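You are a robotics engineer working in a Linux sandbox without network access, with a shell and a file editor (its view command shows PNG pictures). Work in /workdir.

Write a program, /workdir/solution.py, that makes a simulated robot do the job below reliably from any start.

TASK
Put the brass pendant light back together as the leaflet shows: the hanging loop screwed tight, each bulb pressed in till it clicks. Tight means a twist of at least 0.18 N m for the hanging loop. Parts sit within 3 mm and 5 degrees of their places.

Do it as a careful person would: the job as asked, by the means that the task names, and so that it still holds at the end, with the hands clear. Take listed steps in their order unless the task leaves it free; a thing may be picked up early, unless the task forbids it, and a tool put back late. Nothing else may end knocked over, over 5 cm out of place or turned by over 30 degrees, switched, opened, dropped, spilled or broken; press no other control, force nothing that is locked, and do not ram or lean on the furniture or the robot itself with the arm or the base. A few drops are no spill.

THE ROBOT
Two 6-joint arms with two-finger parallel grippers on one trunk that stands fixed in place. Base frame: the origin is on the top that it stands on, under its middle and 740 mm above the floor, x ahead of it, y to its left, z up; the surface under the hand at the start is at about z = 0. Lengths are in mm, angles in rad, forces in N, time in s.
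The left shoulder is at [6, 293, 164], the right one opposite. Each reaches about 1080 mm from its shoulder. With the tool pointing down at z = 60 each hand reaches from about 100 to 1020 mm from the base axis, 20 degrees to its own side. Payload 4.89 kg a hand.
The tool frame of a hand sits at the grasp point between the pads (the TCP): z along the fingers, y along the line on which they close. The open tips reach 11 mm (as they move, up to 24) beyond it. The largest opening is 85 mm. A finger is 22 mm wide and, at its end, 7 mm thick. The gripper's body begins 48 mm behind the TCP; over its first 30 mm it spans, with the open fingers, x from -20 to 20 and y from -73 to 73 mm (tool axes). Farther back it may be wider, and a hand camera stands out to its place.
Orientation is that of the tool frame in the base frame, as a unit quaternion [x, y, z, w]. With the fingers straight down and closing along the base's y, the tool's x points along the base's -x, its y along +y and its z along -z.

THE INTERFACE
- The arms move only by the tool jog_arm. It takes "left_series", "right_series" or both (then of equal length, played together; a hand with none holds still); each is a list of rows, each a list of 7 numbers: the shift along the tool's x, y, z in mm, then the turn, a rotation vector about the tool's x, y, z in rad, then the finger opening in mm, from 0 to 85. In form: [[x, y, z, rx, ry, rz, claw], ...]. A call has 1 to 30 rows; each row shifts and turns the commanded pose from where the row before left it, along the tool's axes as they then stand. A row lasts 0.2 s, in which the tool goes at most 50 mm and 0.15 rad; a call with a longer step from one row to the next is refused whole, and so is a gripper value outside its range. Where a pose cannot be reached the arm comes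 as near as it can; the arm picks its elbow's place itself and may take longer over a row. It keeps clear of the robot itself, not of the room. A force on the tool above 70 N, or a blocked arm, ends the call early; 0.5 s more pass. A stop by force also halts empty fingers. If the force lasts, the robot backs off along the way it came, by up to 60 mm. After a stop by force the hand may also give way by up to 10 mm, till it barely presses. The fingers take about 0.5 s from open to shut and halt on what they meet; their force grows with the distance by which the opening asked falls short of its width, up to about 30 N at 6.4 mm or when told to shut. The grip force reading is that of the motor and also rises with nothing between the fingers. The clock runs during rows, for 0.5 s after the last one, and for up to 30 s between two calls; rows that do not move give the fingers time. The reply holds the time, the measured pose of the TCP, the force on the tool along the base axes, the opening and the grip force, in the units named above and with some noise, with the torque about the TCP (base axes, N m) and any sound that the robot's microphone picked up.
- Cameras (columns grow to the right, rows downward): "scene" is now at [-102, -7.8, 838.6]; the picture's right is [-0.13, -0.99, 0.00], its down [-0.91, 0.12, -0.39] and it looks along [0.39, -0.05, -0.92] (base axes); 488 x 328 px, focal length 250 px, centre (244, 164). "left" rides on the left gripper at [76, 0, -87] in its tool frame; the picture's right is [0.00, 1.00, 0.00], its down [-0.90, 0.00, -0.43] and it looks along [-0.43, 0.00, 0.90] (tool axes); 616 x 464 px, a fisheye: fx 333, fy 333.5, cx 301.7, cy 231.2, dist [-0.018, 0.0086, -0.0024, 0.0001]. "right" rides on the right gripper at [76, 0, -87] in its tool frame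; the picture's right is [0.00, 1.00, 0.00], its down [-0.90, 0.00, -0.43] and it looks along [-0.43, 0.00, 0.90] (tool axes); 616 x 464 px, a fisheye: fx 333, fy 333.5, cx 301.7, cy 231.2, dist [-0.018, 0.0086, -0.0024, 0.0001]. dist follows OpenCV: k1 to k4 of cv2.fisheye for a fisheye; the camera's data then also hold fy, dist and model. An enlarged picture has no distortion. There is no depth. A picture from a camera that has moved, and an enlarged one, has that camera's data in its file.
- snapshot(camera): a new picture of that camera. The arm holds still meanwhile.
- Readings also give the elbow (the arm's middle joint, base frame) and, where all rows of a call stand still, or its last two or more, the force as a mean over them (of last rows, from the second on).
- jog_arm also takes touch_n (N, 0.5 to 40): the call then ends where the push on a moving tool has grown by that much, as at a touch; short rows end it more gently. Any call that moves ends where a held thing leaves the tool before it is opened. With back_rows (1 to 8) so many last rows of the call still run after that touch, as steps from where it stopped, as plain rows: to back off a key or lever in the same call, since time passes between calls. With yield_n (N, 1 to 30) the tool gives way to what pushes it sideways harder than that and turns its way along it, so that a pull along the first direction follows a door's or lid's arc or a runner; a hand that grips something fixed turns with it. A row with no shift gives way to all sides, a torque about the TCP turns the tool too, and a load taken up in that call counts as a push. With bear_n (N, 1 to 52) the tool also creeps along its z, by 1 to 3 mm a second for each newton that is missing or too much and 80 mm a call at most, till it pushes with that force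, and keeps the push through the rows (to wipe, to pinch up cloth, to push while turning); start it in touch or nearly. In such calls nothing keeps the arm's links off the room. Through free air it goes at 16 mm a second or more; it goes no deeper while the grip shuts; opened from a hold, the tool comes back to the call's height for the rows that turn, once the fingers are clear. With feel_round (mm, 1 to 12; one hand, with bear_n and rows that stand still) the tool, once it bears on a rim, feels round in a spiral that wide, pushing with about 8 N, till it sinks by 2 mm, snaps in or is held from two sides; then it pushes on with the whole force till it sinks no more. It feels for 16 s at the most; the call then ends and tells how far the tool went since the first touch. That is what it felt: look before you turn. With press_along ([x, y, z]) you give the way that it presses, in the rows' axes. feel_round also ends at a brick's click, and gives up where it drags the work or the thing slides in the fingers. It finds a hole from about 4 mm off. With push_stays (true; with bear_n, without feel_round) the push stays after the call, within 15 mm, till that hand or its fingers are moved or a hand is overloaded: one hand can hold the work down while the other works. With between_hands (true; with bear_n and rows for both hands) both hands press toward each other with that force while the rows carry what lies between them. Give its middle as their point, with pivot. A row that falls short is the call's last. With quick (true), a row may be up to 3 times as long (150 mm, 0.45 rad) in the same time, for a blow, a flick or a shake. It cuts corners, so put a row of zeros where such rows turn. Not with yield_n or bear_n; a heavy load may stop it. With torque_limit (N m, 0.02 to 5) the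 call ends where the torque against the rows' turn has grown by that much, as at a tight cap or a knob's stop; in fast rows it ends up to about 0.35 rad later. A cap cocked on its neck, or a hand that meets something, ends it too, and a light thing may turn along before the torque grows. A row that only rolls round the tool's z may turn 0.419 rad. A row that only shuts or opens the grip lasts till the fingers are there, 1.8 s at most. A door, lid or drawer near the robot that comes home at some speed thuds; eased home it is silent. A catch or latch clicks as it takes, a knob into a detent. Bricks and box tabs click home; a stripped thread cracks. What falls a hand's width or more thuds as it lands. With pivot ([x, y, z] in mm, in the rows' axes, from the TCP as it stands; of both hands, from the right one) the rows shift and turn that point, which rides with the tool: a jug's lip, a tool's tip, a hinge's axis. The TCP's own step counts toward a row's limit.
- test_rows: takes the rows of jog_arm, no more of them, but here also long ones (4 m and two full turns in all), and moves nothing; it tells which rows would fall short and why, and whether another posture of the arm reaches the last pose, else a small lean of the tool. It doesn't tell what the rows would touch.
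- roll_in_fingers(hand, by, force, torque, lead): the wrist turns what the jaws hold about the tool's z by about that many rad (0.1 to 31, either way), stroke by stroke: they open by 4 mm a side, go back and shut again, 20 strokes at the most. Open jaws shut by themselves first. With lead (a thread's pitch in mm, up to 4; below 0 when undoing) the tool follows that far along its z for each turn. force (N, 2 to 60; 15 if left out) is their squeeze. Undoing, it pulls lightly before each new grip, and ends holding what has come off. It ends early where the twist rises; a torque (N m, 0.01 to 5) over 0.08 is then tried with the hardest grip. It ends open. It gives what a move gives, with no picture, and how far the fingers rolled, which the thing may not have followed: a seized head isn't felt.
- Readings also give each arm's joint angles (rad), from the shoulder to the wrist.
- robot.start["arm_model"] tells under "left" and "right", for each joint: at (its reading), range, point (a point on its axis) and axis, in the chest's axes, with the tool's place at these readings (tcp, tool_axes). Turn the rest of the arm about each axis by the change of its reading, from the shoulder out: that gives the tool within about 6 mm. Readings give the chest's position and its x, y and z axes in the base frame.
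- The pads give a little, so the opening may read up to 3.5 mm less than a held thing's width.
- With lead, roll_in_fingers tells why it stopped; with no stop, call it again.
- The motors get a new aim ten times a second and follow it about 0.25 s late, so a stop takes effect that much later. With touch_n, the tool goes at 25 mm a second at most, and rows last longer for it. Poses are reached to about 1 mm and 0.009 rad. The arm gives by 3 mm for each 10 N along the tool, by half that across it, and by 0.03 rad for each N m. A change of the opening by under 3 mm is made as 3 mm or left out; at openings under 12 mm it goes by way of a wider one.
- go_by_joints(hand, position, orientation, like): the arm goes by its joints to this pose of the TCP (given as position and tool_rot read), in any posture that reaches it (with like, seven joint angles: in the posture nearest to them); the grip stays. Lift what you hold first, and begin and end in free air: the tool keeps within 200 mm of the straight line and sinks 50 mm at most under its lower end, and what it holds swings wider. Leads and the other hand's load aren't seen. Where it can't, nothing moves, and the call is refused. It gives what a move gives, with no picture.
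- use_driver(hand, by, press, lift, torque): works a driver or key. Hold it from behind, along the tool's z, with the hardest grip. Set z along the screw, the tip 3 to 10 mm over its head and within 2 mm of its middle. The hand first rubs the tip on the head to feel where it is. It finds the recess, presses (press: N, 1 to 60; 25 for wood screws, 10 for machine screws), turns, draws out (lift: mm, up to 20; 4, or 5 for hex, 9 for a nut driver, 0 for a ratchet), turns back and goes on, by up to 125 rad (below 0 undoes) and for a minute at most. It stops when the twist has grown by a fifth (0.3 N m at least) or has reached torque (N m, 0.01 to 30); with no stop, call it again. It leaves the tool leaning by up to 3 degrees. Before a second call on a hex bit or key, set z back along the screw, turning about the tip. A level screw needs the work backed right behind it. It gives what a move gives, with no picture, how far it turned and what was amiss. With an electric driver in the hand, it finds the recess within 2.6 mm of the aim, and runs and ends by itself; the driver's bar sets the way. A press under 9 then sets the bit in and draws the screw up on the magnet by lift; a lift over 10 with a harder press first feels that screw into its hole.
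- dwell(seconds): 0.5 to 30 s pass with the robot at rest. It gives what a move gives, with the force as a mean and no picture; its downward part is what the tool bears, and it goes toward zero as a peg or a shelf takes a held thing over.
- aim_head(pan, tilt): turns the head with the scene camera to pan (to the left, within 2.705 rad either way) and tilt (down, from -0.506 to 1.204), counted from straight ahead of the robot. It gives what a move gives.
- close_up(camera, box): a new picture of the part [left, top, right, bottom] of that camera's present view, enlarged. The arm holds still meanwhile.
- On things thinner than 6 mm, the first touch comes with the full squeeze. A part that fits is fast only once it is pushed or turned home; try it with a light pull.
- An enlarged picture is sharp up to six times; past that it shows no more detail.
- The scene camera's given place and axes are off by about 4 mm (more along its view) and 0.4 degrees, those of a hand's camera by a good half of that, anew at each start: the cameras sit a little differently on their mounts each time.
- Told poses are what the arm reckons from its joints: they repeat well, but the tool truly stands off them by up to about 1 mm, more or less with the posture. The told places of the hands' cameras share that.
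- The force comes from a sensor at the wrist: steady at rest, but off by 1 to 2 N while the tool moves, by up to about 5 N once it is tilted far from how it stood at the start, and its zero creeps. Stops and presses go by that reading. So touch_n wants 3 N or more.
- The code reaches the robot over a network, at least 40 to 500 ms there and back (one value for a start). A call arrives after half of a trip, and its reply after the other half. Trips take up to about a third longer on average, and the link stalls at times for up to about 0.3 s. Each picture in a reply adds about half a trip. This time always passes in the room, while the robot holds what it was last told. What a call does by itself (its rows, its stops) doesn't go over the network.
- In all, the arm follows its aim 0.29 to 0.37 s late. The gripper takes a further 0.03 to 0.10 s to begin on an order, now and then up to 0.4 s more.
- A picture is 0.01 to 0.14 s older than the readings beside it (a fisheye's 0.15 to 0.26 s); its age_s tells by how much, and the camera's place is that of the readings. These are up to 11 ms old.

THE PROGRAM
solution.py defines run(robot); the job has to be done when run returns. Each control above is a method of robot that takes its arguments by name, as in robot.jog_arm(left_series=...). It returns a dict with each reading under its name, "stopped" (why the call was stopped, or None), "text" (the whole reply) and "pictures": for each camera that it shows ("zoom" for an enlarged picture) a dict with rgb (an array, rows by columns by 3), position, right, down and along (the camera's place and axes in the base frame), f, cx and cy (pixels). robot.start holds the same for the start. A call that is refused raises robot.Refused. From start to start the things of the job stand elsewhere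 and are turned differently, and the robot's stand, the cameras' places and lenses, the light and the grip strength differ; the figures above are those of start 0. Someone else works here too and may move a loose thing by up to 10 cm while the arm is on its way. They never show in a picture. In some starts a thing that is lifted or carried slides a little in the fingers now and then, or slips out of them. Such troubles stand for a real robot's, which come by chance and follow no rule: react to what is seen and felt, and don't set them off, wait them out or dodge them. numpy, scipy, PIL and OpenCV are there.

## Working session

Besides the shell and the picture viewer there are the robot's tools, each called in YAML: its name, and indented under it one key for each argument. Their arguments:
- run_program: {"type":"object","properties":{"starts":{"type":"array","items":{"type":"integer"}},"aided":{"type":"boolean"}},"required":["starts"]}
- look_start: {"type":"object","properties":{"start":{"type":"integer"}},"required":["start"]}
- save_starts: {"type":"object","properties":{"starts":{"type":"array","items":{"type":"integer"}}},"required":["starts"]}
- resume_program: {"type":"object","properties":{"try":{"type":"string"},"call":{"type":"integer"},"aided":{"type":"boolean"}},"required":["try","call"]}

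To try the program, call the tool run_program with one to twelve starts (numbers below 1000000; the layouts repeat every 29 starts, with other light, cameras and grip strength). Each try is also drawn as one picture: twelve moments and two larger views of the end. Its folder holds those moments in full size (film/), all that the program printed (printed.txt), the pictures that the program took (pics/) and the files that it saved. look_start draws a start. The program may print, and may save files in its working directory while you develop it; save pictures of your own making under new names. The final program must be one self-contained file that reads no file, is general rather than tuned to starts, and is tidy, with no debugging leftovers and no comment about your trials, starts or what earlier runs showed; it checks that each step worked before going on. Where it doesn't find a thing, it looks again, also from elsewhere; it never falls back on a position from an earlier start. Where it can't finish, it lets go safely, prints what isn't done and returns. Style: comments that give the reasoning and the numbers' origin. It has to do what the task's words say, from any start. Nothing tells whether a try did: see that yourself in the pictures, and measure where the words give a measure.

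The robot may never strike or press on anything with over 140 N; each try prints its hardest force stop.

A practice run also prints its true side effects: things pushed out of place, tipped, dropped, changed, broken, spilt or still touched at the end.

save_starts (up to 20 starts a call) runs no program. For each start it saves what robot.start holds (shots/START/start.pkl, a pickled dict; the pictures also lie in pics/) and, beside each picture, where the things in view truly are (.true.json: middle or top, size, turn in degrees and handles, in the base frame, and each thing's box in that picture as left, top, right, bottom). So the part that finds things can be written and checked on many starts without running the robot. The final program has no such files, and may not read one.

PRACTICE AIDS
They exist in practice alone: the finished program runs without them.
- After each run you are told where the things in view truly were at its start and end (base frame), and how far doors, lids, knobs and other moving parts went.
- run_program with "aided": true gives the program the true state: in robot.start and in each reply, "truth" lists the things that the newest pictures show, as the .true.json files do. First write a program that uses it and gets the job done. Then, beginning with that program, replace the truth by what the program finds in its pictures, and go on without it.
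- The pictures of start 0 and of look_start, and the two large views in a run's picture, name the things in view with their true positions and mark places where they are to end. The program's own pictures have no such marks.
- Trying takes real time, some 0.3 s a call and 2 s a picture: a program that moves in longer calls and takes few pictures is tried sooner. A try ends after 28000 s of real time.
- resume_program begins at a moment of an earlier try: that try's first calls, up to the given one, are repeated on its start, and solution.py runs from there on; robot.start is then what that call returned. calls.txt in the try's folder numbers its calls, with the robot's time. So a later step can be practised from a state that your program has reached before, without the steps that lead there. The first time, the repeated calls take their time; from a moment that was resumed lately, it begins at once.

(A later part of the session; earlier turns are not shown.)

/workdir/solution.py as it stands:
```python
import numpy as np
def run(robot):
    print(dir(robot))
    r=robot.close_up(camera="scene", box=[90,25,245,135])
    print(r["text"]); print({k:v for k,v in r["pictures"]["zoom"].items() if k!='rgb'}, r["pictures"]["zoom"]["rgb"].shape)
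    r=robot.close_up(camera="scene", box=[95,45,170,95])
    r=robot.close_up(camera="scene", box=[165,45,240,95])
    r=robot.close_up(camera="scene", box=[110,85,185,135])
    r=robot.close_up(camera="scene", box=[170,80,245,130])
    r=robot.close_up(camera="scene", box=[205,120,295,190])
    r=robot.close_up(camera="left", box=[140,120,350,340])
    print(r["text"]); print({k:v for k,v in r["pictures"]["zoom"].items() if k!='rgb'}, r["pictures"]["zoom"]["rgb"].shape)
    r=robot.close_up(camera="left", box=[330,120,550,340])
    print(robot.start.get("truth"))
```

run_program:
  starts: [0]
  aided: true

```text
start 0: the program ran to its end; ended at 6 s after 8 calls; force stops 0; side effects: none; picture: runs/004_start0/film.png
truly, at the start (base frame, mm): amber glass dish middle [175.0, 182.0, 7.0], turned -167.0 degrees; candle sleeve middle [363.0, 157.0, 22.0], turned 113.0 degrees; frosted glass shade middle [388.0, -252.0, 50.0], turned 69.0 degrees; amber glass dish middle [394.0, -69.0, 7.0], turned -169.0 degrees; candle sleeve middle [160.0, -72.0, 22.0], turned 37.0 degrees; frosted glass shade middle [489.0, -217.0, 50.0], turned 60.0 degrees; amber glass dish middle [370.0, 90.0, 7.0], turned 93.0 degrees; candle sleeve middle [302.0, 313.0, 22.0], turned 0.0 degrees; frosted glass shade middle [251.0, -202.0, 50.0], turned 109.0 degrees; blue glass column middle [363.0, -163.0, 35.0], turned -120.0 degrees; brass collar middle [1.0, 284.0, 10.0], turned -93.0 degrees; candle bulb middle [210.0, -483.0, 10.0], turned -15.0 degrees; candle bulb middle [237.0, -350.0, 10.0], turned 65.0 degrees; candle bulb middle [-25.0, -189.0, 10.0], turned 143.0 degrees; hanging loop middle [314.0, -379.0, 9.0], turned -99.0 degrees; leaflet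 middle [544.0, 154.0, 133.0], turned -91.0 degrees
truly, at the end (base frame, mm): amber glass dish middle [175.0, 182.0, 7.0], turned -167.0 degrees; candle sleeve middle [363.0, 157.0, 22.0], turned 113.0 degrees; frosted glass shade middle [388.0, -252.0, 50.0], turned 69.0 degrees; amber glass dish middle [394.0, -69.0, 7.0], turned -169.0 degrees; candle sleeve middle [160.0, -72.0, 22.0], turned 37.0 degrees; frosted glass shade middle [489.0, -217.0, 50.0], turned 60.0 degrees; amber glass dish middle [370.0, 90.0, 7.0], turned 93.0 degrees; candle sleeve middle [302.0, 313.0, 22.0], turned 0.0 degrees; frosted glass shade middle [251.0, -202.0, 50.0], turned 109.0 degrees; blue glass column middle [363.0, -163.0, 35.0], turned -120.0 degrees; brass collar middle [1.0, 284.0, 10.0], turned -93.0 degrees; candle bulb middle [210.0, -483.0, 10.0], turned -15.0 degrees; candle bulb middle [237.0, -350.0, 10.0], turned 65.0 degrees; candle bulb middle [-25.0, -189.0, 10.0], turned 143.0 degrees; hanging loop middle [314.0, -379.0, 9.0], turned -99.0 degrees; leaflet middle [544.0, 154.0, 133.0], turned -91.0 degrees
position': array([386.9, 104.7, 475.5]), 'right': array([-1.6e-03,  1.0e+00,  5.0e-04]), 'down': array([0.9025, 0.0012, 0.4307]), 'along': array([ 0.4307,  0.0012, -0.9025]), 'f': 818.8, 'cx': 472.4, 'cy': 311.5, 'age_s': 0.232} (616, 616, 3)
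[{'name': 'amber glass dish', 'centre': [175.0, 182.0, 7.0], 'size': [58.0, 58.0, 14.0], 'yaw': -167.0, 'tilt': 0, 'foot_top_z': [0.0, 14.0]}, {'name': 'candle sleeve', 'centre': [363.0, 157.0, 22.0], 'size': [24.0, 24.0, 44.0], 'yaw': 113.0, 'tilt': 0, 'foot_top_z': [0.0, 45.0]}, {'name': 'frosted glass shade', 'centre': [388.0, -252.0, 50.0], 'size': [58.0, 58.0, 100.0], 'yaw': 69.0, 'tilt': 0, 'foot_top_z': [0.0, 100.0]}, {'name': 'amber glass dish', 'centre': [394.0, -69.0, 7.0], 'size': [58.0, 58.0, 14.0], 'yaw': -169.0, 'tilt': 0, 'foot_top_z': [0.0, 14.0]}, {'name': 'candle sleeve', 'centre': [160.0, -72.0, 22.0], 'size': [24.0, 24.0, 44.0], 'yaw': 37.0, 'tilt': 0, 'foot_top_z': [0.0, 45.0]}, {'name': 'frosted glass shade', 'centre': [489.0, -217.0, 50.0], 'size': [58.0, 58.0, 100.0], 'yaw': 60.0, 'tilt': 0, 'foot_top_z': [0.0, 100.0]}, {'name': 'amber glass dish', 'centre': [370.0, 90.0, 7.0], 'size': [58.0, 58.0, 14.0], 'yaw': 93.0, 'tilt': 0, 'foot_top_z': [0.0, 14.0]}, {'name': 'candle sleeve', 'centre': [302.0, 313.0, 22.0], 'size': [24.0, 24.0, 44.0], 'yaw': 0.0, 'tilt': 0, 'foot_top_z': [0.0, 45.0]}, {'name': 'frosted glass shade', 'centre': [251.0, -202.0, 50.0], 'size': [58.0, 58.0, 100.0], 'yaw': 109.0, 'tilt': 0, 'foot_top_z': [0.0, 100.0]}, {'name': 'blue glass column', 'centre': [363.0, -163.0, 35.0], 'size': [42.0, 42.0, 70.0], 'yaw': -120.0, 'tilt': 0, 'foot_top_z': [0.0, 70.0]}, {'name': 'brass collar', 'centre': [1.0, 284.0, 10.0], 'size': [35.0, 35.0, 20.0], 'yaw': -93.0, 'tilt': 0, 'foot_top_z': [0.0, 20.0]}, {'name': 'candle bulb', 'centre': [210.0, -483.0, 10.0], 'size': [19.0, 19.0, 47.0], 'yaw': -15.0, 'tilt': 90, 'foot_top_z': [0.0, 19.0]}, {'name': 'candle bulb', 'centre': [237.0, -350.0, 10.0], 'size': [19.0, 19.0, 47.0], 'yaw': 65.0, 'tilt':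 90, 'foot_top_z': [0.0, 19.0]}, {'name': 'candle bulb', 'centre': [-25.0, -189.0, 10.0], 'size': [19.0, 19.0, 47.0], 'yaw': 143.0, 'tilt': 90, 'foot_top_z': [0.0, 19.0]}, {'name': 'hanging loop', 'centre': [314.0, -379.0, 9.0], 'size': [34.0, 26.0, 48.0], 'yaw': -99.0, 'tilt': 107, 'foot_top_z': [-11.0, 28.0]}, {'name': 'leaflet', 'centre': [544.0, 154.0, 133.0], 'size': [420.0, 193.0, 265.0], 'yaw': -91.0, 'tilt': 0, 'foot_top_z': [0.0, 265.0]}]
```

```bash
cd /workdir; ls -R runs/004_start0; head -c 2500 runs/004_start0/printed.txt; cat runs/004_start0/calls.txt
```

```text
runs/004_start0:
calls.txt
film
film.png
pics
printed.txt
solution.py

runs/004_start0/film:
00_0s.png
01_0s.png
02_0s.png
03_5s.png
04_5s.png
05_5s.png
06_5s.png
07_5s.png
08_5s.png
09_6s.png
10_6s.png
11_6s.png

runs/004_start0/pics:
000_left.json
000_left.png
000_right.json
000_right.png
000_scene.json
000_scene.png
001_zoom.json
001_zoom.png
002_zoom.json
002_zoom.png
003_zoom.json
003_zoom.png
004_zoom.json
004_zoom.png
005_zoom.json
005_zoom.png
006_zoom.json
006_zoom.png
007_zoom.json
007_zoom.png
008_zoom.json
008_zoom.png
['Refused', '__class__', '__delattr__', '__dict__', '__dir__', '__doc__', '__eq__', '__firstlineno__', '__format__', '__ge__', '__getattr__', '__getattribute__', '__getstate__', '__gt__', '__hash__', '__init__', '__init_subclass__', '__le__', '__lt__', '__module__', '__ne__', '__new__', '__reduce__', '__reduce_ex__', '__repr__', '__setattr__', '__sizeof__', '__static_attributes__', '__str__', '__subclasshook__', '__weakref__', '_answer', '_n', 'start']
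2.98 times; it has an f, cx and cy of its own
{'position': array([-102. ,   -7.8,  838.6]), 'right': array([-0.1335, -0.991 ,  0.    ]), 'down': array([-0.913,  0.123, -0.389]), 'along': array([ 0.3855, -0.0519, -0.9213]), 'f': 744.0, 'cx': 472.1, 'cy': 414.5, 'age_s': 0.016} (328, 488, 3)
2.46 times; it has an f, cx and cy of its own
{'position': array([386.9, 104.7, 475.5]), 'right': array([-1.6e-03,  1.0e+00,  5.0e-04]), 'down': array([0.9025, 0.0012, 0.4307]), 'along': array([ 0.4307,  0.0012, -0.9025]), 'f': 818.8, 'cx': 472.4, 'cy': 311.5, 'age_s': 0.232} (616, 616, 3)
[{'name': 'amber glass dish', 'centre': [175.0, 182.0, 7.0], 'size': [58.0, 58.0, 14.0], 'yaw': -167.0, 'tilt': 0, 'foot_top_z': [0.0, 14.0]}, {'name': 'candle sleeve', 'centre': [363.0, 157.0, 22.0], 'size': [24.0, 24.0, 44.0], 'yaw': 113.0, 'tilt': 0, 'foot_top_z': [0.0, 45.0]}, {'name': 'frosted glass shade', 'centre': [388.0, -252.0, 50.0], 'size': [58.0, 58.0, 100.0], 'yaw': 69.0, 'tilt': 0, 'foot_top_z': [0.0, 100.0]}, {'name': 'amber glass dish', 'centre': [394.0, -69.0, 7.0], 'size': [58.0, 58.0, 14.0], 'yaw': -169.0, 'tilt': 0, 'foot_top_z': [0.0, 14.0]}, {'name': 'candle sleeve', 'centre': [160.0, -72.0, 22.0], 'size': [24.0, 24.0, 44.0], 'yaw': 37.0, 'tilt': 0, 'foot_top_z': [0.0, 45.0]}, {'name': 'frosted glass shade', 'centre': [489.0, -217.0, 50.0], 'size': [58.0, 58.0, 100.0], 'yaw': 60.0, 'tilt': 0, 'foot_top_z': [0.0, 100.0]}, {'name': 'amber glass dish', 'centre': [370.0, 90.0, 7.0], 'size': [58.0, 58.0, 14.0], 'yaw': 93.0, 'tilt': 0, 'foot_top_z': [0.0, 14.0]}, {'name': 'candle sleeve', 'centre': [302.0, 313.0, 22.0], 'size': [24.0, 24.0, 44.0], 'yaw': 0.0, 'tilt': 0, 'foot_top_z': [0.0, 45.0]}, {'name': 'frosted glass shade', 'centre': [251.0, -202.0, 50.0], 'size': [58.0, 58.0, 100.0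], 'yaw': 109.0, 'tilt': 0, 'foot_top_z': [0.0, 100.0]}, {'name': 'blue glass column', 'centre': [363.0, -163.0, 35.0], 'size': [42.0, 42.0, 70.0], 'yaw': -120.0, 'tilt': 0, 'foot_top_z': [0.0, 70.0]}, {'name': 'brass collar', 'centre': [1 0.3 s close_up
2 1.0 s close_up
3 1.7 s close_up
4 2.4 s close_up
5 3.0 s close_up
6 3.7 s close_up
7 4.4 s close_up
8 5.1 s close_up
```

View /workdir/runs/004_start0/film.png

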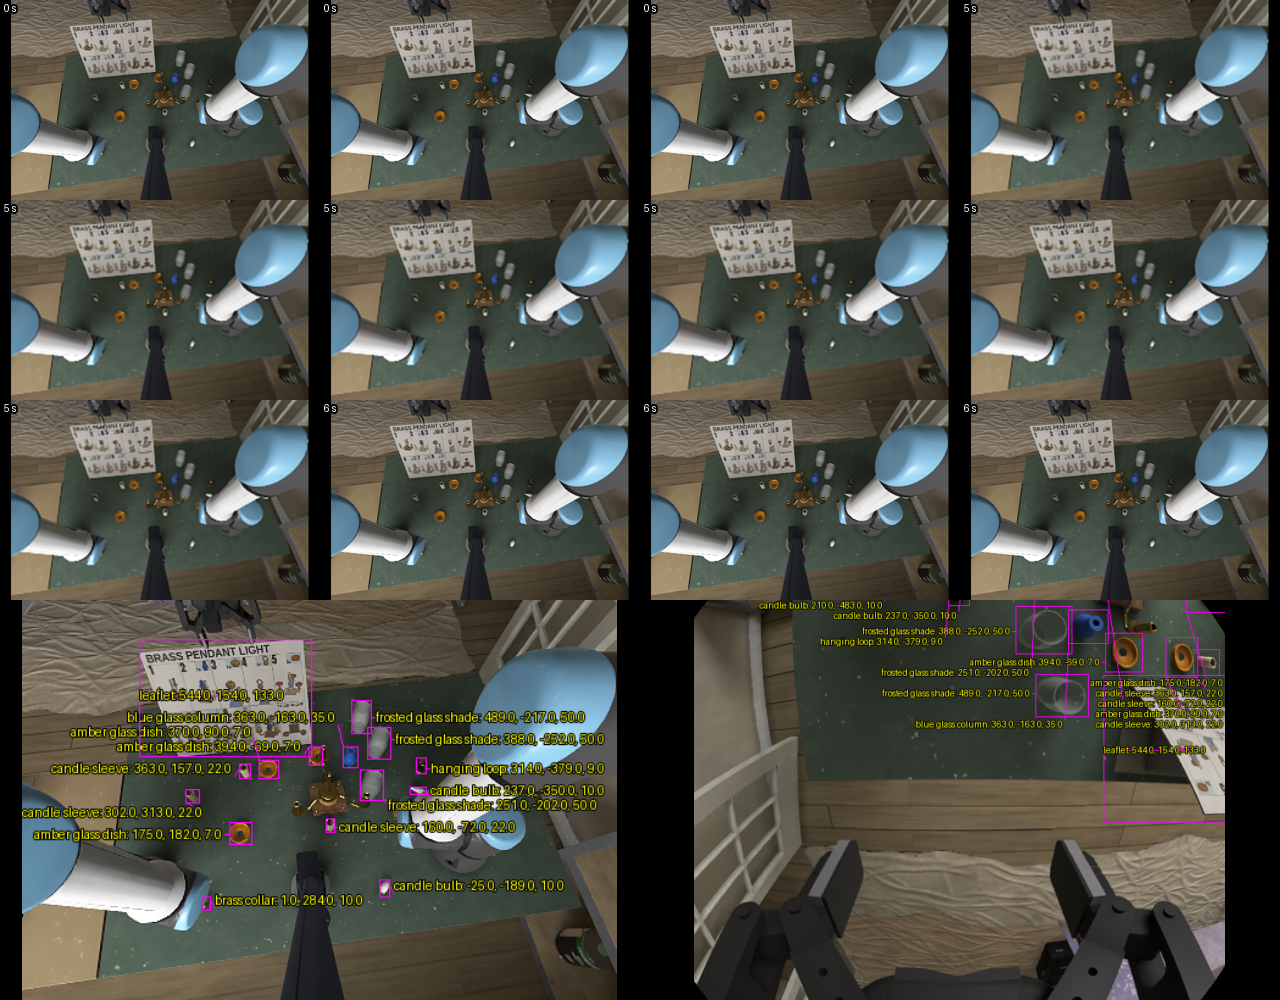

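```bash
cd /workdir; python3 -c "
import cv2, numpy as np
ims=[cv2.imread(f'runs/004_start0/pics/00{i}_zoom.png') for i in range(1,7)]
ims=[cv2.resize(i,None,fx=1.5,fy=1.5,interpolation=cv2.INTER_CUBIC) for i in ims]
cv2.imwrite('/tmp/a.png',np.vstack([np.hstack([ims[1],ims[2]]),np.hstack([ims[3],ims[4]]),np.hstack([ims[0],ims[5]])]))
ims=[cv2.rotate(cv2.imread(f'runs/004_start0/pics/00{i}_zoom.png'),cv2.ROTATE_180) for i in (8,7)]
cv2.imwrite('/tmp/b.png',np.hstack(ims))
"
```

```text
(no output)
```

View /tmp/a.png

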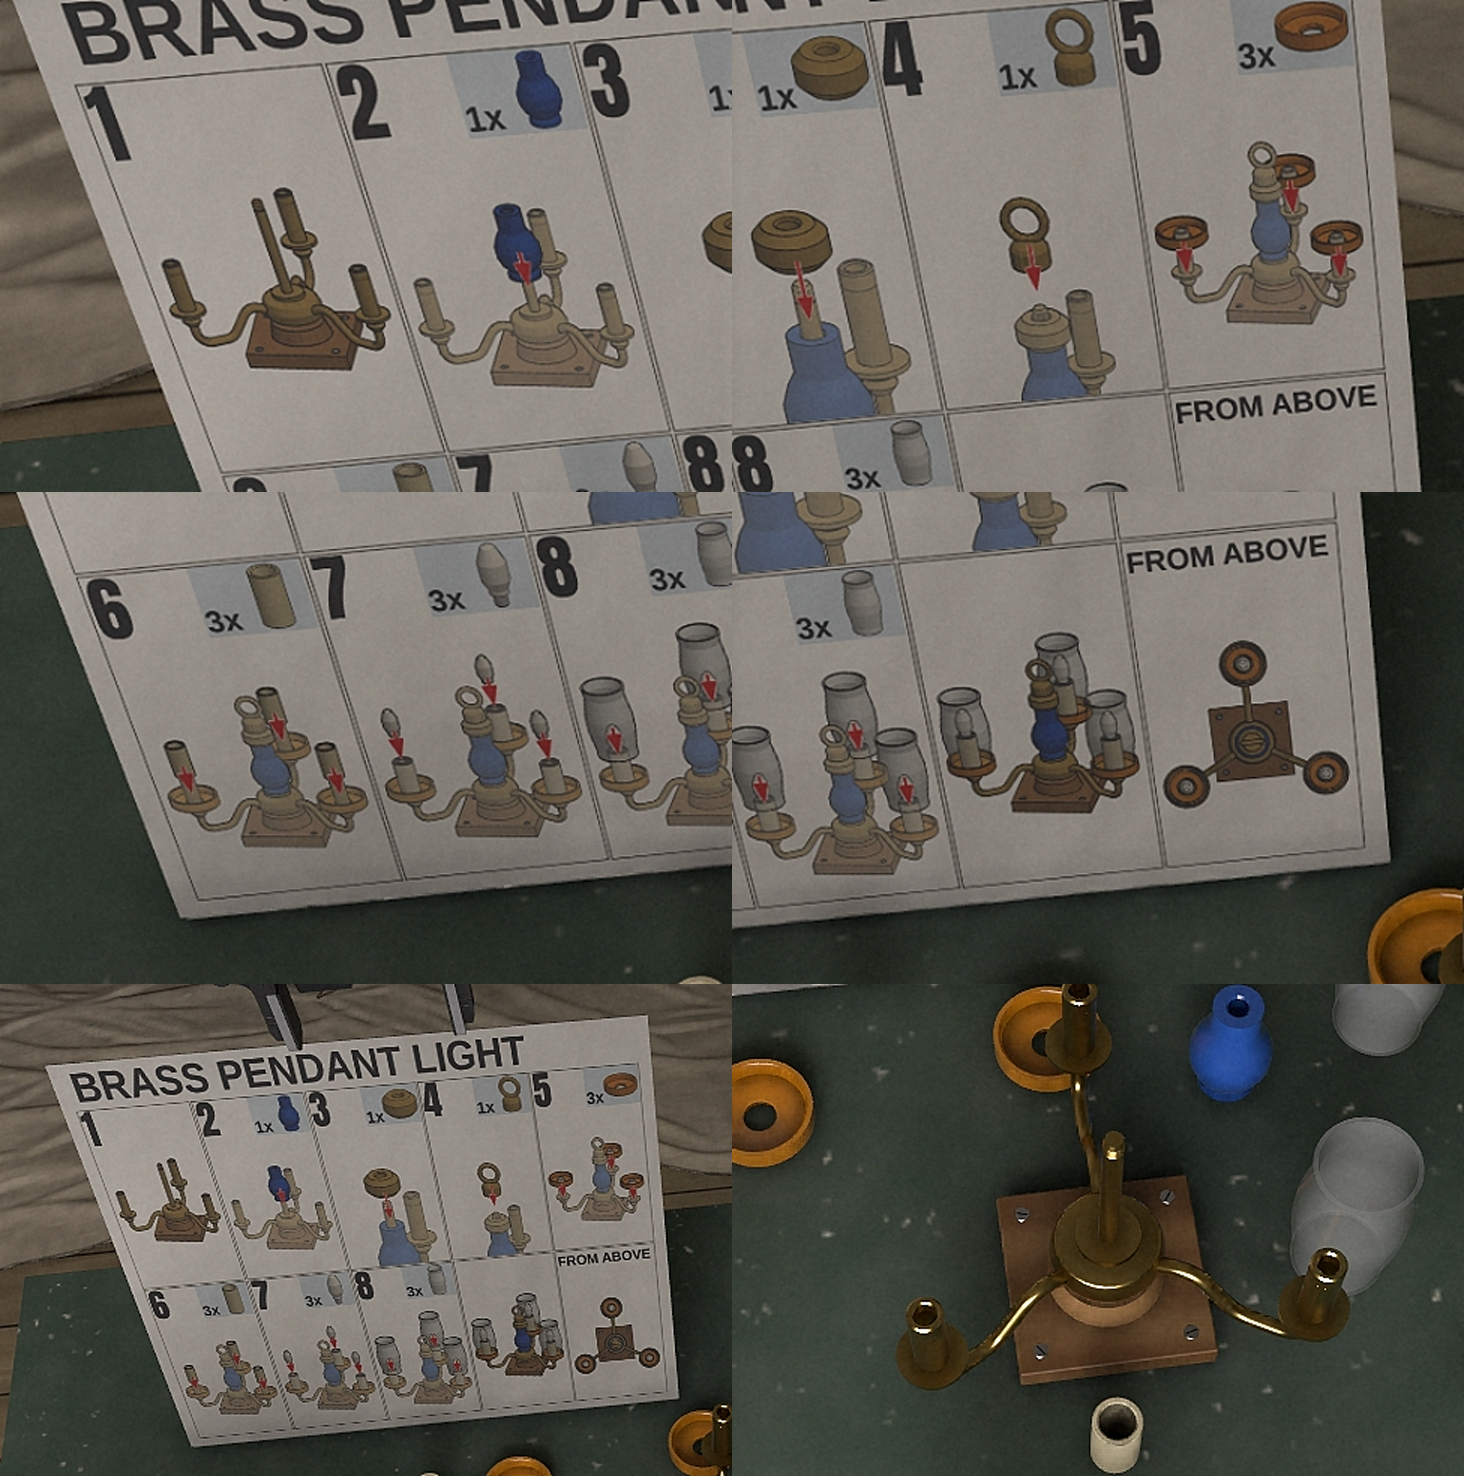

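View /tmp/b.png

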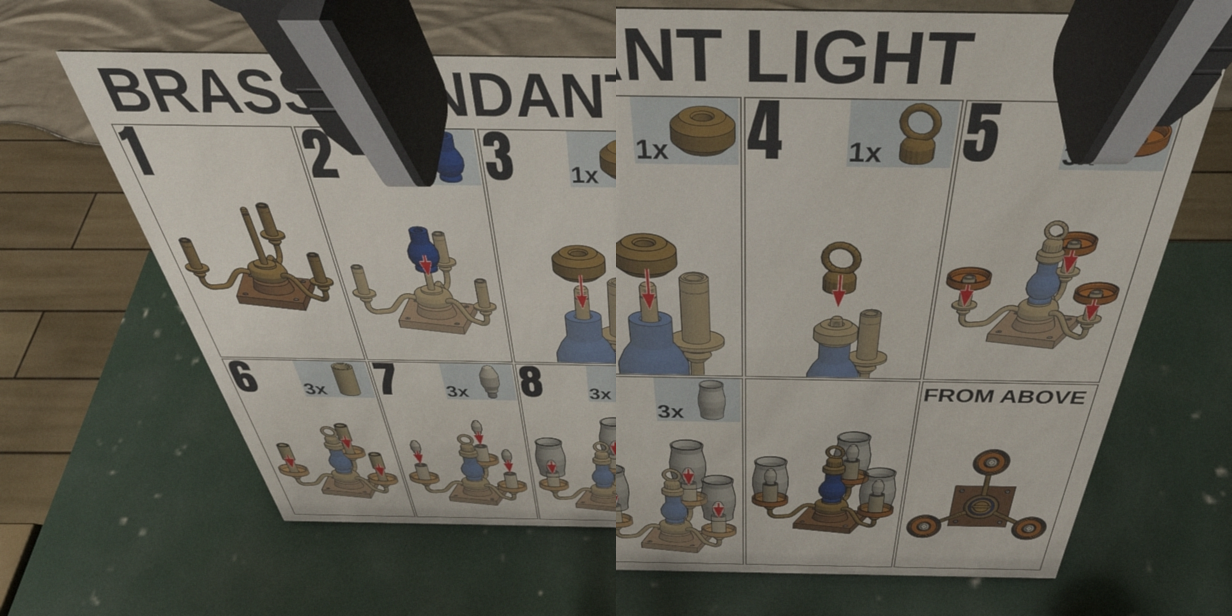

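```bash
cd /workdir; python3 -c "import matplotlib; print(matplotlib.__version__)"; python3 -c "import sklearn" ; python3 -c "import torch"; python3 -c "import mujoco"; python3 -c "import numba"; python3 --version; cat > /tmp/lay.py <<'EOF'
import json,pickle,cv2,numpy as np
col={'amber glass dish':(0,140,255),'candle sleeve':(150,200,200),'frosted glass shade':(160,160,160),'blue glass column':(255,80,0),'brass collar':(0,200,200),'candle bulb':(255,255,255),'hanging loop':(0,0,255),'leaflet':(0,255,0)}
img=np.zeros((1000,1500,3),np.uint8)
def P(x,y): return (int(750-y),int(800-x))
L={}
for s in range(29):
    th={}
    for c in ['scene','left','right']:
        for t in json.load(open(f'/workdir/shots/{s}/pics/000_{c}.true.json'))['things']:
            th[(t['name'],tuple(t['centre']))]=t
    L[s]=list(th.values())
    odd=[(t['name'],t['tilt'],t['foot_top_z']) for t in th.values() if t['tilt']!={'candle bulb':90,'hanging loop':107}.get(t['name'],0)]
    near=[(t['name'],t['centre'][:2],round(min(np.hypot(t['centre'][0]-60,abs(t['centre'][1])-420),999))) for t in th.values() if np.hypot(t['centre'][0]-60,abs(t['centre'][1])-420)<220 or np.hypot(*t['centre'][:2])<150]
    print(s,len(th),odd,near)
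    for t in th.values():
        cv2.circle(img,P(*t['centre'][:2]),6,col[t['name']],-1)
for y in (420,-420): cv2.circle(img,P(60,y),75,(200,200,200),1)
for x in range(-100,800,100): cv2.line(img,P(x,-740),P(x,740),(60,60,60)); cv2.putText(img,str(x),P(x,740),0,.5,(255,255,255))
for y in range(-700,800,100): cv2.line(img,P(-200,y),P(800,y),(60,60,60)); cv2.putText(img,str(y),P(-180,y),0,.5,(255,255,255))
cv2.imwrite('/tmp/a.png',img)
json.dump(L,open('/workdir/layouts.json','w'))
EOF
python3 /tmp/lay.py
```

```text
Python 3.13.15
0 16 [] [('brass collar', [1.0, 284.0], 148), ('candle bulb', [210.0, -483.0], 163), ('candle bulb', [237.0, -350.0], 190)]
1 15 [] [('amber glass dish', [253.0, 397.0], 194), ('candle sleeve', [86.0, 81.0], 340), ('frosted glass shade', [218.0, -441.0], 159)]
2 16 [] [('amber glass dish', [174.0, 298.0], 167)]
3 16 [] [('candle sleeve', [229.0, 291.0], 213), ('candle bulb', [139.0, -276.0], 164)]
4 16 [] [('amber glass dish', [94.0, -78.0], 344), ('frosted glass shade', [175.0, -557.0], 179), ('amber glass dish', [169.0, 284.0], 174), ('candle bulb', [164.0, -264.0], 187)]
5 16 [] [('amber glass dish', [79.0, 117.0], 304), ('candle sleeve', [250.0, 326.0], 212), ('amber glass dish', [138.0, 275.0], 165), ('candle bulb', [39.0, -253.0], 168)]
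6 15 [] [('amber glass dish', [97.0, 276.0], 149)]
7 16 [] []
8 16 [] [('amber glass dish', [187.0, 279.0], 190), ('candle bulb', [158.0, -251.0], 195)]
9 16 [] [('candle sleeve', [35.0, 310.0], 113)]
10 16 [] [('blue glass column', [118.0, 4.0], 420)]
11 16 [] []
12 16 [] [('candle sleeve', [207.0, 535.0], 187), ('blue glass column', [243.0, 418.0], 183), ('candle bulb', [173.0, -260.0], 196)]
13 16 [] [('blue glass column', [87.0, 56.0], 365), ('brass collar', [166.0, 319.0], 146), ('candle bulb', [113.0, -9.0], 414), ('hanging loop', [26.0, -105.0], 317)]
14 16 [] [('frosted glass shade', [202.0, -340.0], 163), ('amber glass dish', [245.0, 333.0], 204), ('brass collar', [271.0, 431.0], 211)]
15 16 [] [('candle sleeve', [55.0, 266.0], 154), ('candle bulb', [173.0, -392.0], 116)]
16 16 [] [('candle sleeve', [193.0, 298.0], 180)]
17 16 [] [('amber glass dish', [141.0, 297.0], 147)]
18 16 [] [('amber glass dish', [235.0, 289.0], 219), ('blue glass column', [123.0, 56.0], 369)]
19 16 [] [('candle bulb', [206.0, -265.0], 213)]
20 16 [] [('blue glass column', [75.0, 246.0], 175)]
21 16 [] [('amber glass dish', [204.0, 423.0], 144), ('candle sleeve', [138.0, 243.0], 193)]
22 16 [] [('amber glass dish', [177.0, 334.0], 145), ('candle bulb', [83.0, -208.0], 213), ('hanging loop', [115.0, -274.0], 156)]
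23 16 [] [('amber glass dish', [113.0, 278.0], 152), ('candle sleeve', [242.0, 454.0], 185), ('candle bulb', [93.0, -263.0], 160), ('hanging loop', [11.0, -133.0], 291)]
24 16 [] [('amber glass dish', [136.0, 29.0], 398), ('amber glass dish', [251.0, 433.0], 191), ('candle sleeve', [168.0, 271.0], 184), ('candle bulb', [36.0, -221.0], 200)]
25 16 [] [('candle sleeve', [208.0, 428.0], 148), ('amber glass dish', [27.0, 263.0], 160), ('candle bulb', [144.0, -329.0], 124)]
26 16 [] [('candle sleeve', [7.0, 248.0], 180), ('candle bulb', [269.0, -372.0], 214)]
27 16 [] [('candle sleeve', [139.0, 53.0], 375), ('candle sleeve', [119.0, -8.0], 416), ('frosted glass shade', [231.0, -402.0], 172), ('blue glass column', [279.0, 423.0], 219)]
28 16 [] [('brass collar', [198.0, 345.0], 157), ('candle bulb', [97.0, -114.0], 308)]Traceback (most recent call last):
  File "<string>", line 1, in <module>
    import matplotlib; print(matplotlib.__version__)
    ^^^^^^^^^^^^^^^^^
ModuleNotFoundError: No module named 'matplotlib'
Traceback (most recent call last):
  File "<string>", line 1, in <module>
    import sklearn
ModuleNotFoundError: No module named 'sklearn'
Traceback (most recent call last):
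  File "<string>", line 1, in <module>
    import torch
ModuleNotFoundError: No module named 'torch'
Traceback (most recent call last):
  File "<string>", line 1, in <module>
    import numba
ModuleNotFoundError: No module named 'numba'
```

View /tmp/a.png

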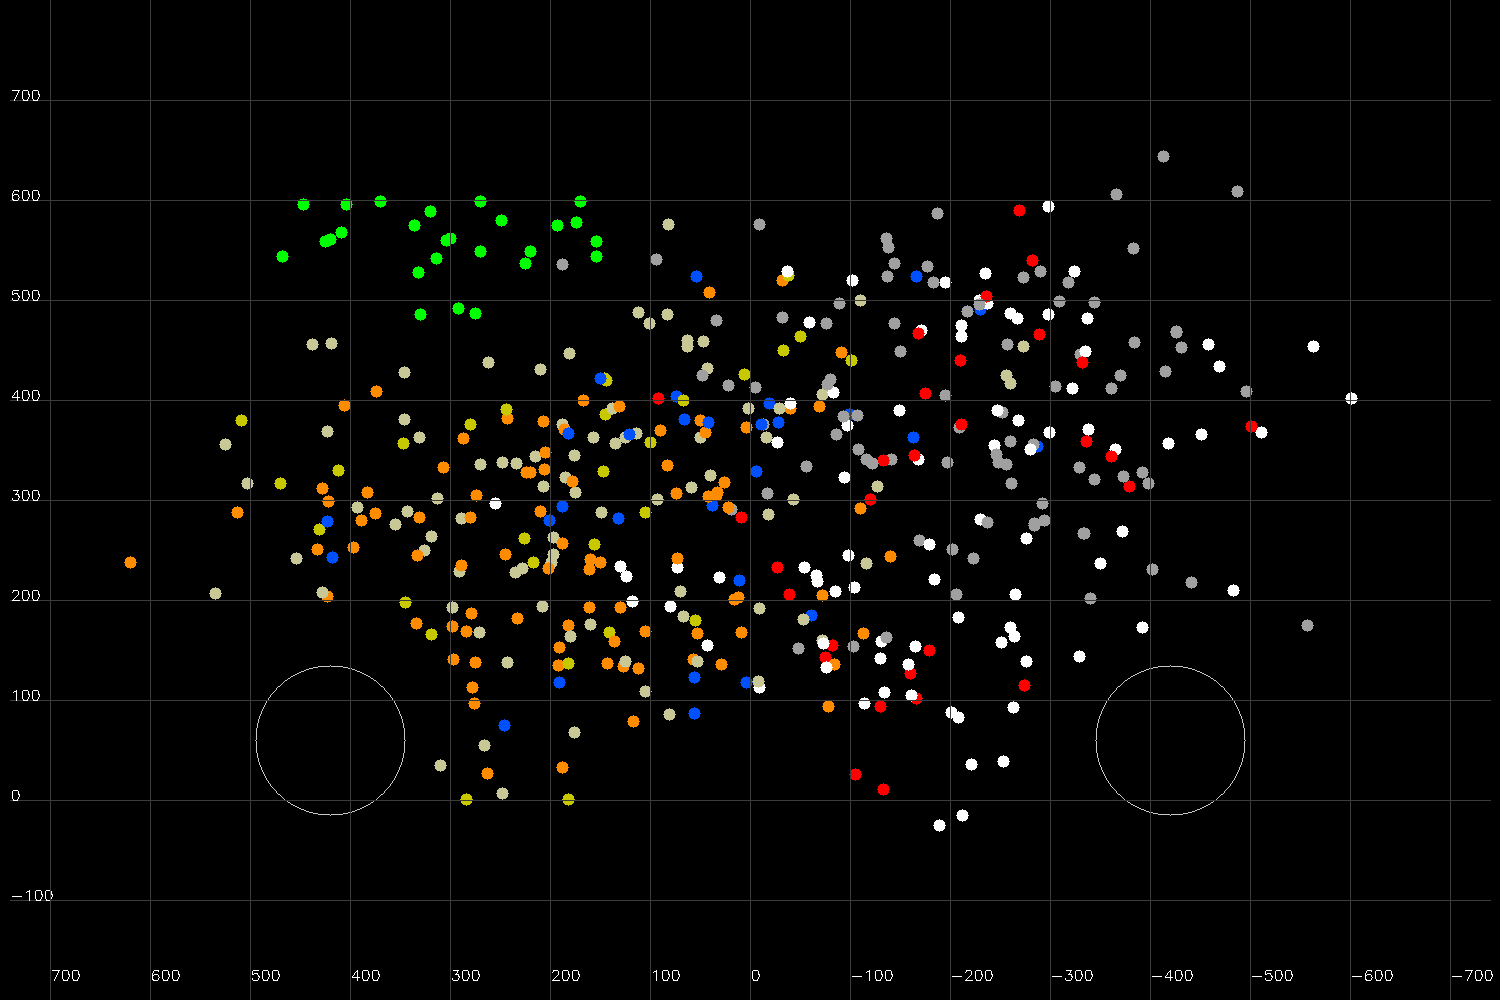

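```bash
mkdir -p /workdir/dev; cd /workdir/dev; cat > base0.py <<'EOF'
import numpy as np, cv2, time, pickle
from scipy.spatial.transform import Rotation as Rot
np.set_printoptions(precision=2, suppress=True, linewidth=160)
A=lambda *v: np.array(v,float)
def unit(v): return v/np.linalg.norm(v)
def rotv(v): return Rot.from_rotvec(v).as_matrix()
def tool_rot(yaw=0., tilt=0.):
    """yaw 0: camera on the -x side. tilt>0: fingers point forward (away from the camera side)"""
    return rotv([0,0,yaw])@rotv([0,-tilt,0])@np.diag([-1.,1,-1])
CAM_P=A(76,0,-87); CAM_Z=unit(A(-0.4305,0,0.9026))
def look_pose(target, dist, yaw, pitch):
    """camera looks at target from dist; pitch = angle of view from vertical (forward +)"""
    R=tool_rot(yaw, pitch-0.445)
    c=np.array(target,float)-dist*(R@CAM_Z)
    return c-R@CAM_P, R
class Bot:
    def __init__(s, robot):
        s.robot=robot; s.r=robot.start; s.cmd={}; s.w={}
        for h in ('left','right'):
            s.cmd[h]=s.pose(h); s.w[h]=min(85,max(0,s.r[h+'_width']))
    def pose(s,h): return np.array(s.r[h+'_position'],float), Rot.from_quat(s.r[h+'_tool_rot']).as_matrix()
    def rows(s,h,p,R,step=45.,astep=0.14,w=None):
        p0,R0=s.cmd[h]; p=np.array(p,float)
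        rv=Rot.from_matrix(R0.T@R).as_rotvec()
        n=int(max(1,np.ceil(np.linalg.norm(p-p0)/step),np.ceil(np.linalg.norm(rv)/astep)))
        return [[*map(float,(R0@rotv(rv*i/n)).T@(p-p0)/n),*map(float,rv/n),float(s.w[h] if w is None else w)] for i in range(n)]
    def move(s,h,p,R=None,step=45.,astep=0.14,w=None,still=0,**kw):
        if R is None: R=s.cmd[h][1]
        if w is not None: s.w[h]=w
        rows=s.rows(h,p,R,step,astep)+[[0]*6+[float(s.w[h])]]*still
        for i in range(0,len(rows),30):
            s.r=s.robot.jog_arm(**{h+'_series':rows[i:i+30]},**kw)
            if s.r['stopped']: break
        s.cmd[h]=(np.array(p,float),R)
        pm,Rm=s.pose(h)
        e=np.linalg.norm(pm-p); ea=Rot.from_matrix(Rm.T@R).magnitude()
        print(f"t={s.r['time_s']} {h} to {np.array(p)} err {pm-p} {ea:.4f} F {s.r[h+'_contact_force']} w {s.r[h+'_width']} stop {s.r['stopped']} pics {list(s.r.get('pictures',{}))}")
        if s.r['stopped'] or e>3 or ea>0.03:
            print('   ',s.r['text'].replace('\n',' | '))
            s.cmd[h]=(pm,Rm)
        return s.r
def project(pic,P):
    P=np.atleast_2d(P)-pic['position']
    x,y,z=P@pic['right'],P@pic['down'],P@pic['along']
    if pic.get('model')=='fisheye':
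        r=np.hypot(x,y); th=np.arctan2(r,z); k=pic['dist']
        td=th*(1+k[0]*th**2+k[1]*th**4+k[2]*th**6+k[3]*th**8)
        sc=td/np.maximum(r,1e-9)
        return np.stack([pic['f']*x*sc+pic['cx'],pic['fy']*y*sc+pic['cy']],-1)
    return np.stack([pic['f']*x/z+pic['cx'],pic['f']*y/z+pic['cy']],-1)
def unproject(pic,uv):
    uv=np.atleast_2d(uv).astype(float)
    x=(uv[:,0]-pic['cx'])/pic['f']; y=(uv[:,1]-pic['cy'])/pic.get('fy',pic['f'])
    if pic.get('model')=='fisheye':
        td=np.hypot(x,y); th=td.copy(); k=pic['dist']
        for _ in range(6): th=td/(1+k[0]*th**2+k[1]*th**4+k[2]*th**6+k[3]*th**8)
        sc=np.sin(th)/np.maximum(td,1e-9); d=np.stack([x*sc,y*sc,np.cos(th)],-1)
    else: d=np.stack([x,y,np.ones_like(x)],-1)
    d=d@np.array([pic['right'],pic['down'],pic['along']])
    return d/np.linalg.norm(d,axis=1,keepdims=True)
def onplane(pic,uv,z):
    d=unproject(pic,uv); return pic['position']+d*((z-pic['position'][2])/d[:,2])[:,None]
def load(path):
    import json
    p=json.load(open(path+'.json'))
    for k in ('position','right','down','along'): p[k]=np.array(p[k])
    p['rgb']=cv2.imread(path+'.png')[:,:,::-1].copy()
    return p
EOF
cat > mk.sh <<'EOF'
#!/bin/bash
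cd /workdir/dev; cat "$@" > /workdir/solution.py; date
EOF
chmod +x mk.sh
python3 - <<'EOF'
from base0 import *
p=load('/workdir/runs/004_start0/pics/006_zoom')
for uv in [(926-732,1307-984),(1328-732,1265-984),(1078-732,995-984),(1113-732,1142-984)]:
    print([onplane(p,np.array(uv)/1.5,z)[0] for z in (100,130,160)])
import json
L=json.load(open('/workdir/layouts.json'))
for s in ('7','11'):
  for t in L[s]: print(s,t['name'],t['centre'],t['yaw'])
EOF
cat > e1.py <<'EOF'
def run(robot):
    b=Bot(robot)
    t0=time.time()
    b.move('left',[400,420,400],tool_rot(0))
    print(b.r['text'], time.time()-t0)
    C=A(250,-90,70)
    p,R=look_pose(C,330,0,0.)
    b.move('right',p+[0,0,80],R)
    b.move('right',p,R)
    r=robot.snapshot(camera='right'); print(r['text'],time.time()-t0)
    r=robot.close_up(camera='right',box=[150,80,450,380]); print(r['text'],time.time()-t0)
    for yaw in (0.8,1.6):
        p,R=look_pose(C,330,yaw,0.9)
        b.move('right',p,R)
        r=robot.snapshot(camera='right')
        r=robot.close_up(camera='right',box=[170,110,430,350])
    r=robot.snapshot(camera='scene')
    print(time.time()-t0)
EOF
./mk.sh base0.py e1.py
```

```text
[array([208.24,  10.13, 100.  ]), array([195.64,   9.4 , 130.  ]), array([183.03,   8.67, 160.  ])]
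[array([ 204.34, -175.44,  100.  ]), array([ 191.9 , -168.63,  130.  ]), array([ 179.46, -161.82,  160.  ])]
[array([363.65, -81.51, 100.  ]), array([344.74, -78.52, 130.  ]), array([325.82, -75.52, 160.  ])]
[array([280.65, -86.68, 100.  ]), array([265.11, -83.48, 130.  ]), array([249.57, -80.27, 160.  ])]
7 amber glass dish [520.0, -32.0, 7.0] 82.0
7 candle sleeve [460.0, 63.0, 22.0] 73.0
7 frosted glass shade [334.0, -56.0, 50.0] -125.0
7 amber glass dish [135.0, 192.0, 7.0] -138.0
7 candle sleeve [576.0, 82.0, 22.0] -84.0
7 frosted glass shade [453.0, -431.0, 50.0] 142.0
7 amber glass dish [382.0, 243.0, 7.0] 118.0
7 candle sleeve [369.0, 423.0, 22.0] -75.0
7 frosted glass shade [518.0, -183.0, 50.0] 163.0
7 blue glass column [294.0, 188.0, 35.0] 19.0
7 brass collar [386.0, 145.0, 10.0] 111.0
7 candle bulb [233.0, 73.0, 10.0] -162.0
7 candle bulb [482.0, -267.0, 10.0] -21.0
7 candle bulb [355.0, -244.0, 10.0] 90.0
7 hanging loop [206.0, -39.0, 9.0] 30.0
7 leaflet [575.0, 336.0, 133.0] -91.0
11 amber glass dish [304.0, 42.0, 7.0] -57.0
11 candle sleeve [454.0, -273.0, 22.0] 76.0
11 frosted glass shade [529.0, -290.0, 50.0] 14.0
11 amber glass dish [167.0, 53.0, 7.0] -117.0
11 candle sleeve [338.0, 248.0, 22.0] -133.0
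11 frosted glass shade [336.0, -256.0, 50.0] -21.0
11 amber glass dish [182.0, 233.0, 7.0] 157.0
11 candle sleeve [288.0, 149.0, 22.0] -129.0
11 frosted glass shade [468.0, -426.0, 50.0] 144.0
11 blue glass column [404.0, 74.0, 35.0] 150.0
11 brass collar [420.0, 144.0, 10.0] -44.0
11 candle bulb [449.0, -335.0, 10.0] 51.0
11 candle bulb [221.0, -184.0, 10.0] 49.0
11 candle bulb [351.0, -365.0, 10.0] -5.0
11 hanging loop [150.0, -179.0, 9.0] -78.0
11 leaflet [599.0, 170.0, 133.0] -90.0
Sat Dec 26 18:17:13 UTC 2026
```

run_program:
  starts: [0]

```text
start 0: the program ran to its end; ended at 16 s after 12 calls; force stops 0; side effects: none; picture: runs/005_start0/film.png
truly, at the start (base frame, mm): amber glass dish middle [175.0, 182.0, 7.0], turned -167.0 degrees; candle sleeve middle [363.0, 157.0, 22.0], turned 113.0 degrees; frosted glass shade middle [388.0, -252.0, 50.0], turned 69.0 degrees; amber glass dish middle [394.0, -69.0, 7.0], turned -169.0 degrees; candle sleeve middle [160.0, -72.0, 22.0], turned 37.0 degrees; frosted glass shade middle [489.0, -217.0, 50.0], turned 60.0 degrees; amber glass dish middle [370.0, 90.0, 7.0], turned 93.0 degrees; candle sleeve middle [302.0, 313.0, 22.0], turned 0.0 degrees; frosted glass shade middle [251.0, -202.0, 50.0], turned 109.0 degrees; blue glass column middle [363.0, -163.0, 35.0], turned -120.0 degrees; brass collar middle [1.0, 284.0, 10.0], turned -93.0 degrees; candle bulb middle [210.0, -483.0, 10.0], turned -15.0 degrees; candle bulb middle [237.0, -350.0, 10.0], turned 65.0 degrees; candle bulb middle [-25.0, -189.0, 10.0], turned 143.0 degrees; hanging loop middle [314.0, -379.0, 9.0], turned -99.0 degrees; leaflet middle [544.0, 154.0, 133.0], turned -91.0 degrees
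truly, at the end (base frame, mm): amber glass dish middle [175.0, 182.0, 7.0], turned -167.0 degrees; candle sleeve middle [363.0, 157.0, 22.0], turned 113.0 degrees; frosted glass shade middle [388.0, -252.0, 50.0], turned 69.0 degrees; amber glass dish middle [394.0, -69.0, 7.0], turned -169.0 degrees; candle sleeve middle [160.0, -72.0, 22.0], turned 37.0 degrees; frosted glass shade middle [489.0, -217.0, 50.0], turned 60.0 degrees; amber glass dish middle [370.0, 90.0, 7.0], turned 93.0 degrees; candle sleeve middle [302.0, 313.0, 22.0], turned 0.0 degrees; frosted glass shade middle [251.0, -202.0, 50.0], turned 109.0 degrees; blue glass column middle [363.0, -163.0, 35.0], turned -120.0 degrees; brass collar middle [1.0, 284.0, 10.0], turned -93.0 degrees; candle bulb middle [210.0, -483.0, 10.0], turned -15.0 degrees; candle bulb middle [237.0, -350.0, 10.0], turned 65.0 degrees; candle bulb middle [-25.0, -189.0, 10.0], turned 143.0 degrees; hanging loop middle [314.0, -379.0, 9.0], turned -99.0 degrees; bulb rack middle [180.0, -335.0, 7.0], turned -90.0 degrees
t=2.5 left to [400 420 400] err [-0.6 -0.1  0.2] 0.0045 F [-0.3, -0.3, 0.5] w 85.0 stop None pics []
time_s: 2.5
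left_position: [399.4, 419.9, 400.2]
left_tool_rot: [0.0, 1.0, -0.002, 0.001]
left_contact_force: [-0.3, -0.3, 0.5]
left_moment: [0.04, -0.05, -0.01]
left_width: 85.0
left_grasp_force: 0.0
left_joint angles: [-0.408, -0.412, 0.0, 1.754, 1.342, 1.567, -0.41]
left_elbow: [-93.2, 345.9, 553.0]
right_position: [535.0, -382.6, 415.8]
right_tool_rot: [0.001, 1.0, -0.001, 0.0]
right_contact_force: [0.0, 0.1, 0.0]
right_moment: [-0.02, 0.0, 0.0]
right_width: 85.0
right_grasp_force: 0.0
right_joint angles: [-0.206, -0.066, 0.0, 1.459, 1.391, 1.573, -0.204]
right_elbow: [34.2, -407.0, 588.0]
left joints allow a turn about the tool's z of: [2.618, -3.316]
chest position: [0.1, 0.0, 164.0]
chest axes: [[1.0, 0.0001, 0.0], [-0.0001, 1.0, 0.0], [0.0, 0.0, 1.0]]
head pan, tilt: [-0.134, 1.171] 2.1459531784057617
t=5.4 right to [281.13 -90.   368.76] err [-1.13 -0.3   0.74] 0.0057 F [0.2, -0.2, 0.2] w 85.0 stop None pics []
t=6.9 right to [281.13 -90.   288.76] err [-0.03  0.2   0.64] 0.0034 F [-0.1, -0.1, 0.6] w 85.0 stop None pics []
taken 8.191972970962524
1.75 times; it has an f, cx and cy of its own 9.925235033035278
t=11.2 right to [ 144.1  -199.04  230.37] err [-0.1  -0.76 -0.27] 0.0046 F [0.1, -0.2, -0.7] w 85.0 stop None pics []
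t=14.2 right to [ 254.44 -241.94  230.37] err [-89.94  35.74   0.83] 0.6499 F [-0.3, -0.7, -0.5] w 85.0 stop None pics []
    time_s: 14.2 | left_position: [399.9, 420.3, 399.7] | left_tool_rot: [0.0, 1.0, 0.0, 0.0] | left_contact_force: [-0.4, 0.0, 0.4] | left_moment: [0.0, -0.05, 0.0] | left_width: 85.0 | left_grasp_force: 0.0 | left_joint angles: [-0.405, -0.41, 0.0, 1.754, 1.344, 1.571, -0.407] | left_elbow: [-93.1, 346.8, 554.0] | right_position: [164.5, -206.2, 231.2] | right_tool_rot: [-0.446, 0.866, 0.101, 0.201] | right_contact_force: [-0.3, -0.7, -0.5] | right_moment: [0.13, -0.08, 0.04] | right_width: 85.0 | right_grasp_force: 0.0 | right_joint angles: [-0.229, -1.426, 0.0, 2.449, 1.21, 1.155, -1.14] | right_elbow: [-348.1, -318.0, 225.0] | right hand out of reach, approached as far as the arm can: row 2 (row 2: the arm can't take that pose from this posture; short by 17.0 mm and 0.122 rad) | right joints allow a turn about the tool's z of: [0.524, -0.698] | chest position: [0.1, 0.0, 164.0] | chest axes: [[1.0, 0.0, 0.0], [0.0, 1.0, 0.0], [0.0, 0.0, 1.0]] | head pan, tilt: [-0.134, 1.171]
21.986639976501465
```

```bash
cd /workdir; d=$(ls -d runs/* | tail -1); echo $d; cat $d/printed.txt; ls $d/pics; cat $d/calls.txt
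```

```text
runs/005_start0
t=2.5 left to [400 420 400] err [-0.6 -0.1  0.2] 0.0045 F [-0.3, -0.3, 0.5] w 85.0 stop None pics []
time_s: 2.5
left_position: [399.4, 419.9, 400.2]
left_tool_rot: [0.0, 1.0, -0.002, 0.001]
left_contact_force: [-0.3, -0.3, 0.5]
left_moment: [0.04, -0.05, -0.01]
left_width: 85.0
left_grasp_force: 0.0
left_joint angles: [-0.408, -0.412, 0.0, 1.754, 1.342, 1.567, -0.41]
left_elbow: [-93.2, 345.9, 553.0]
right_position: [535.0, -382.6, 415.8]
right_tool_rot: [0.001, 1.0, -0.001, 0.0]
right_contact_force: [0.0, 0.1, 0.0]
right_moment: [-0.02, 0.0, 0.0]
right_width: 85.0
right_grasp_force: 0.0
right_joint angles: [-0.206, -0.066, 0.0, 1.459, 1.391, 1.573, -0.204]
right_elbow: [34.2, -407.0, 588.0]
left joints allow a turn about the tool's z of: [2.618, -3.316]
chest position: [0.1, 0.0, 164.0]
chest axes: [[1.0, 0.0001, 0.0], [-0.0001, 1.0, 0.0], [0.0, 0.0, 1.0]]
head pan, tilt: [-0.134, 1.171] 2.1459531784057617
t=5.4 right to [281.13 -90.   368.76] err [-1.13 -0.3   0.74] 0.0057 F [0.2, -0.2, 0.2] w 85.0 stop None pics []
t=6.9 right to [281.13 -90.   288.76] err [-0.03  0.2   0.64] 0.0034 F [-0.1, -0.1, 0.6] w 85.0 stop None pics []
taken 8.191972970962524
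1.75 times; it has an f, cx and cy of its own 9.925235033035278
t=11.2 right to [ 144.1  -199.04  230.37] err [-0.1  -0.76 -0.27] 0.0046 F [0.1, -0.2, -0.7] w 85.0 stop None pics []
t=14.2 right to [ 254.44 -241.94  230.37] err [-89.94  35.74   0.83] 0.6499 F [-0.3, -0.7, -0.5] w 85.0 stop None pics []
    time_s: 14.2 | left_position: [399.9, 420.3, 399.7] | left_tool_rot: [0.0, 1.0, 0.0, 0.0] | left_contact_force: [-0.4, 0.0, 0.4] | left_moment: [0.0, -0.05, 0.0] | left_width: 85.0 | left_grasp_force: 0.0 | left_joint angles: [-0.405, -0.41, 0.0, 1.754, 1.344, 1.571, -0.407] | left_elbow: [-93.1, 346.8, 554.0] | right_position: [164.5, -206.2, 231.2] | right_tool_rot: [-0.446, 0.866, 0.101, 0.201] | right_contact_force: [-0.3, -0.7, -0.5] | right_moment: [0.13, -0.08, 0.04] | right_width: 85.0 | right_grasp_force: 0.0 | right_joint angles: [-0.229, -1.426, 0.0, 2.449, 1.21, 1.155, -1.14] | right_elbow: [-348.1, -318.0, 225.0] | right hand out of reach, approached as far as the arm can: row 2 (row 2: the arm can't take that pose from this posture; short by 17.0 mm and 0.122 rad) | right joints allow a turn about the tool's z of: [0.524, -0.698] | chest position: [0.1, 0.0, 164.0] | chest axes: [[1.0, 0.0, 0.0], [0.0, 1.0, 0.0], [0.0, 0.0, 1.0]] | head pan, tilt: [-0.134, 1.171]
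21.986639976501465
000_left.json
000_left.png
000_right.json
000_right.png
000_scene.json
000_scene.png
005_right.json
005_right.png
006_zoom.json
006_zoom.png
009_right.json
009_right.png
010_zoom.json
010_zoom.png
012_right.json
012_right.png
013_zoom.json
013_zoom.png
014_scene.json
014_scene.png
1 2.5 s jog_arm
2 5.4 s jog_arm
3 6.9 s jog_arm
4 7.4 s snapshot
5 8.1 s close_up
6 11.2 s jog_arm
7 11.7 s snapshot
8 12.3 s close_up
9 14.2 s jog_arm
10 14.6 s snapshot
11 15.3 s close_up
12 16.0 s snapshot
```

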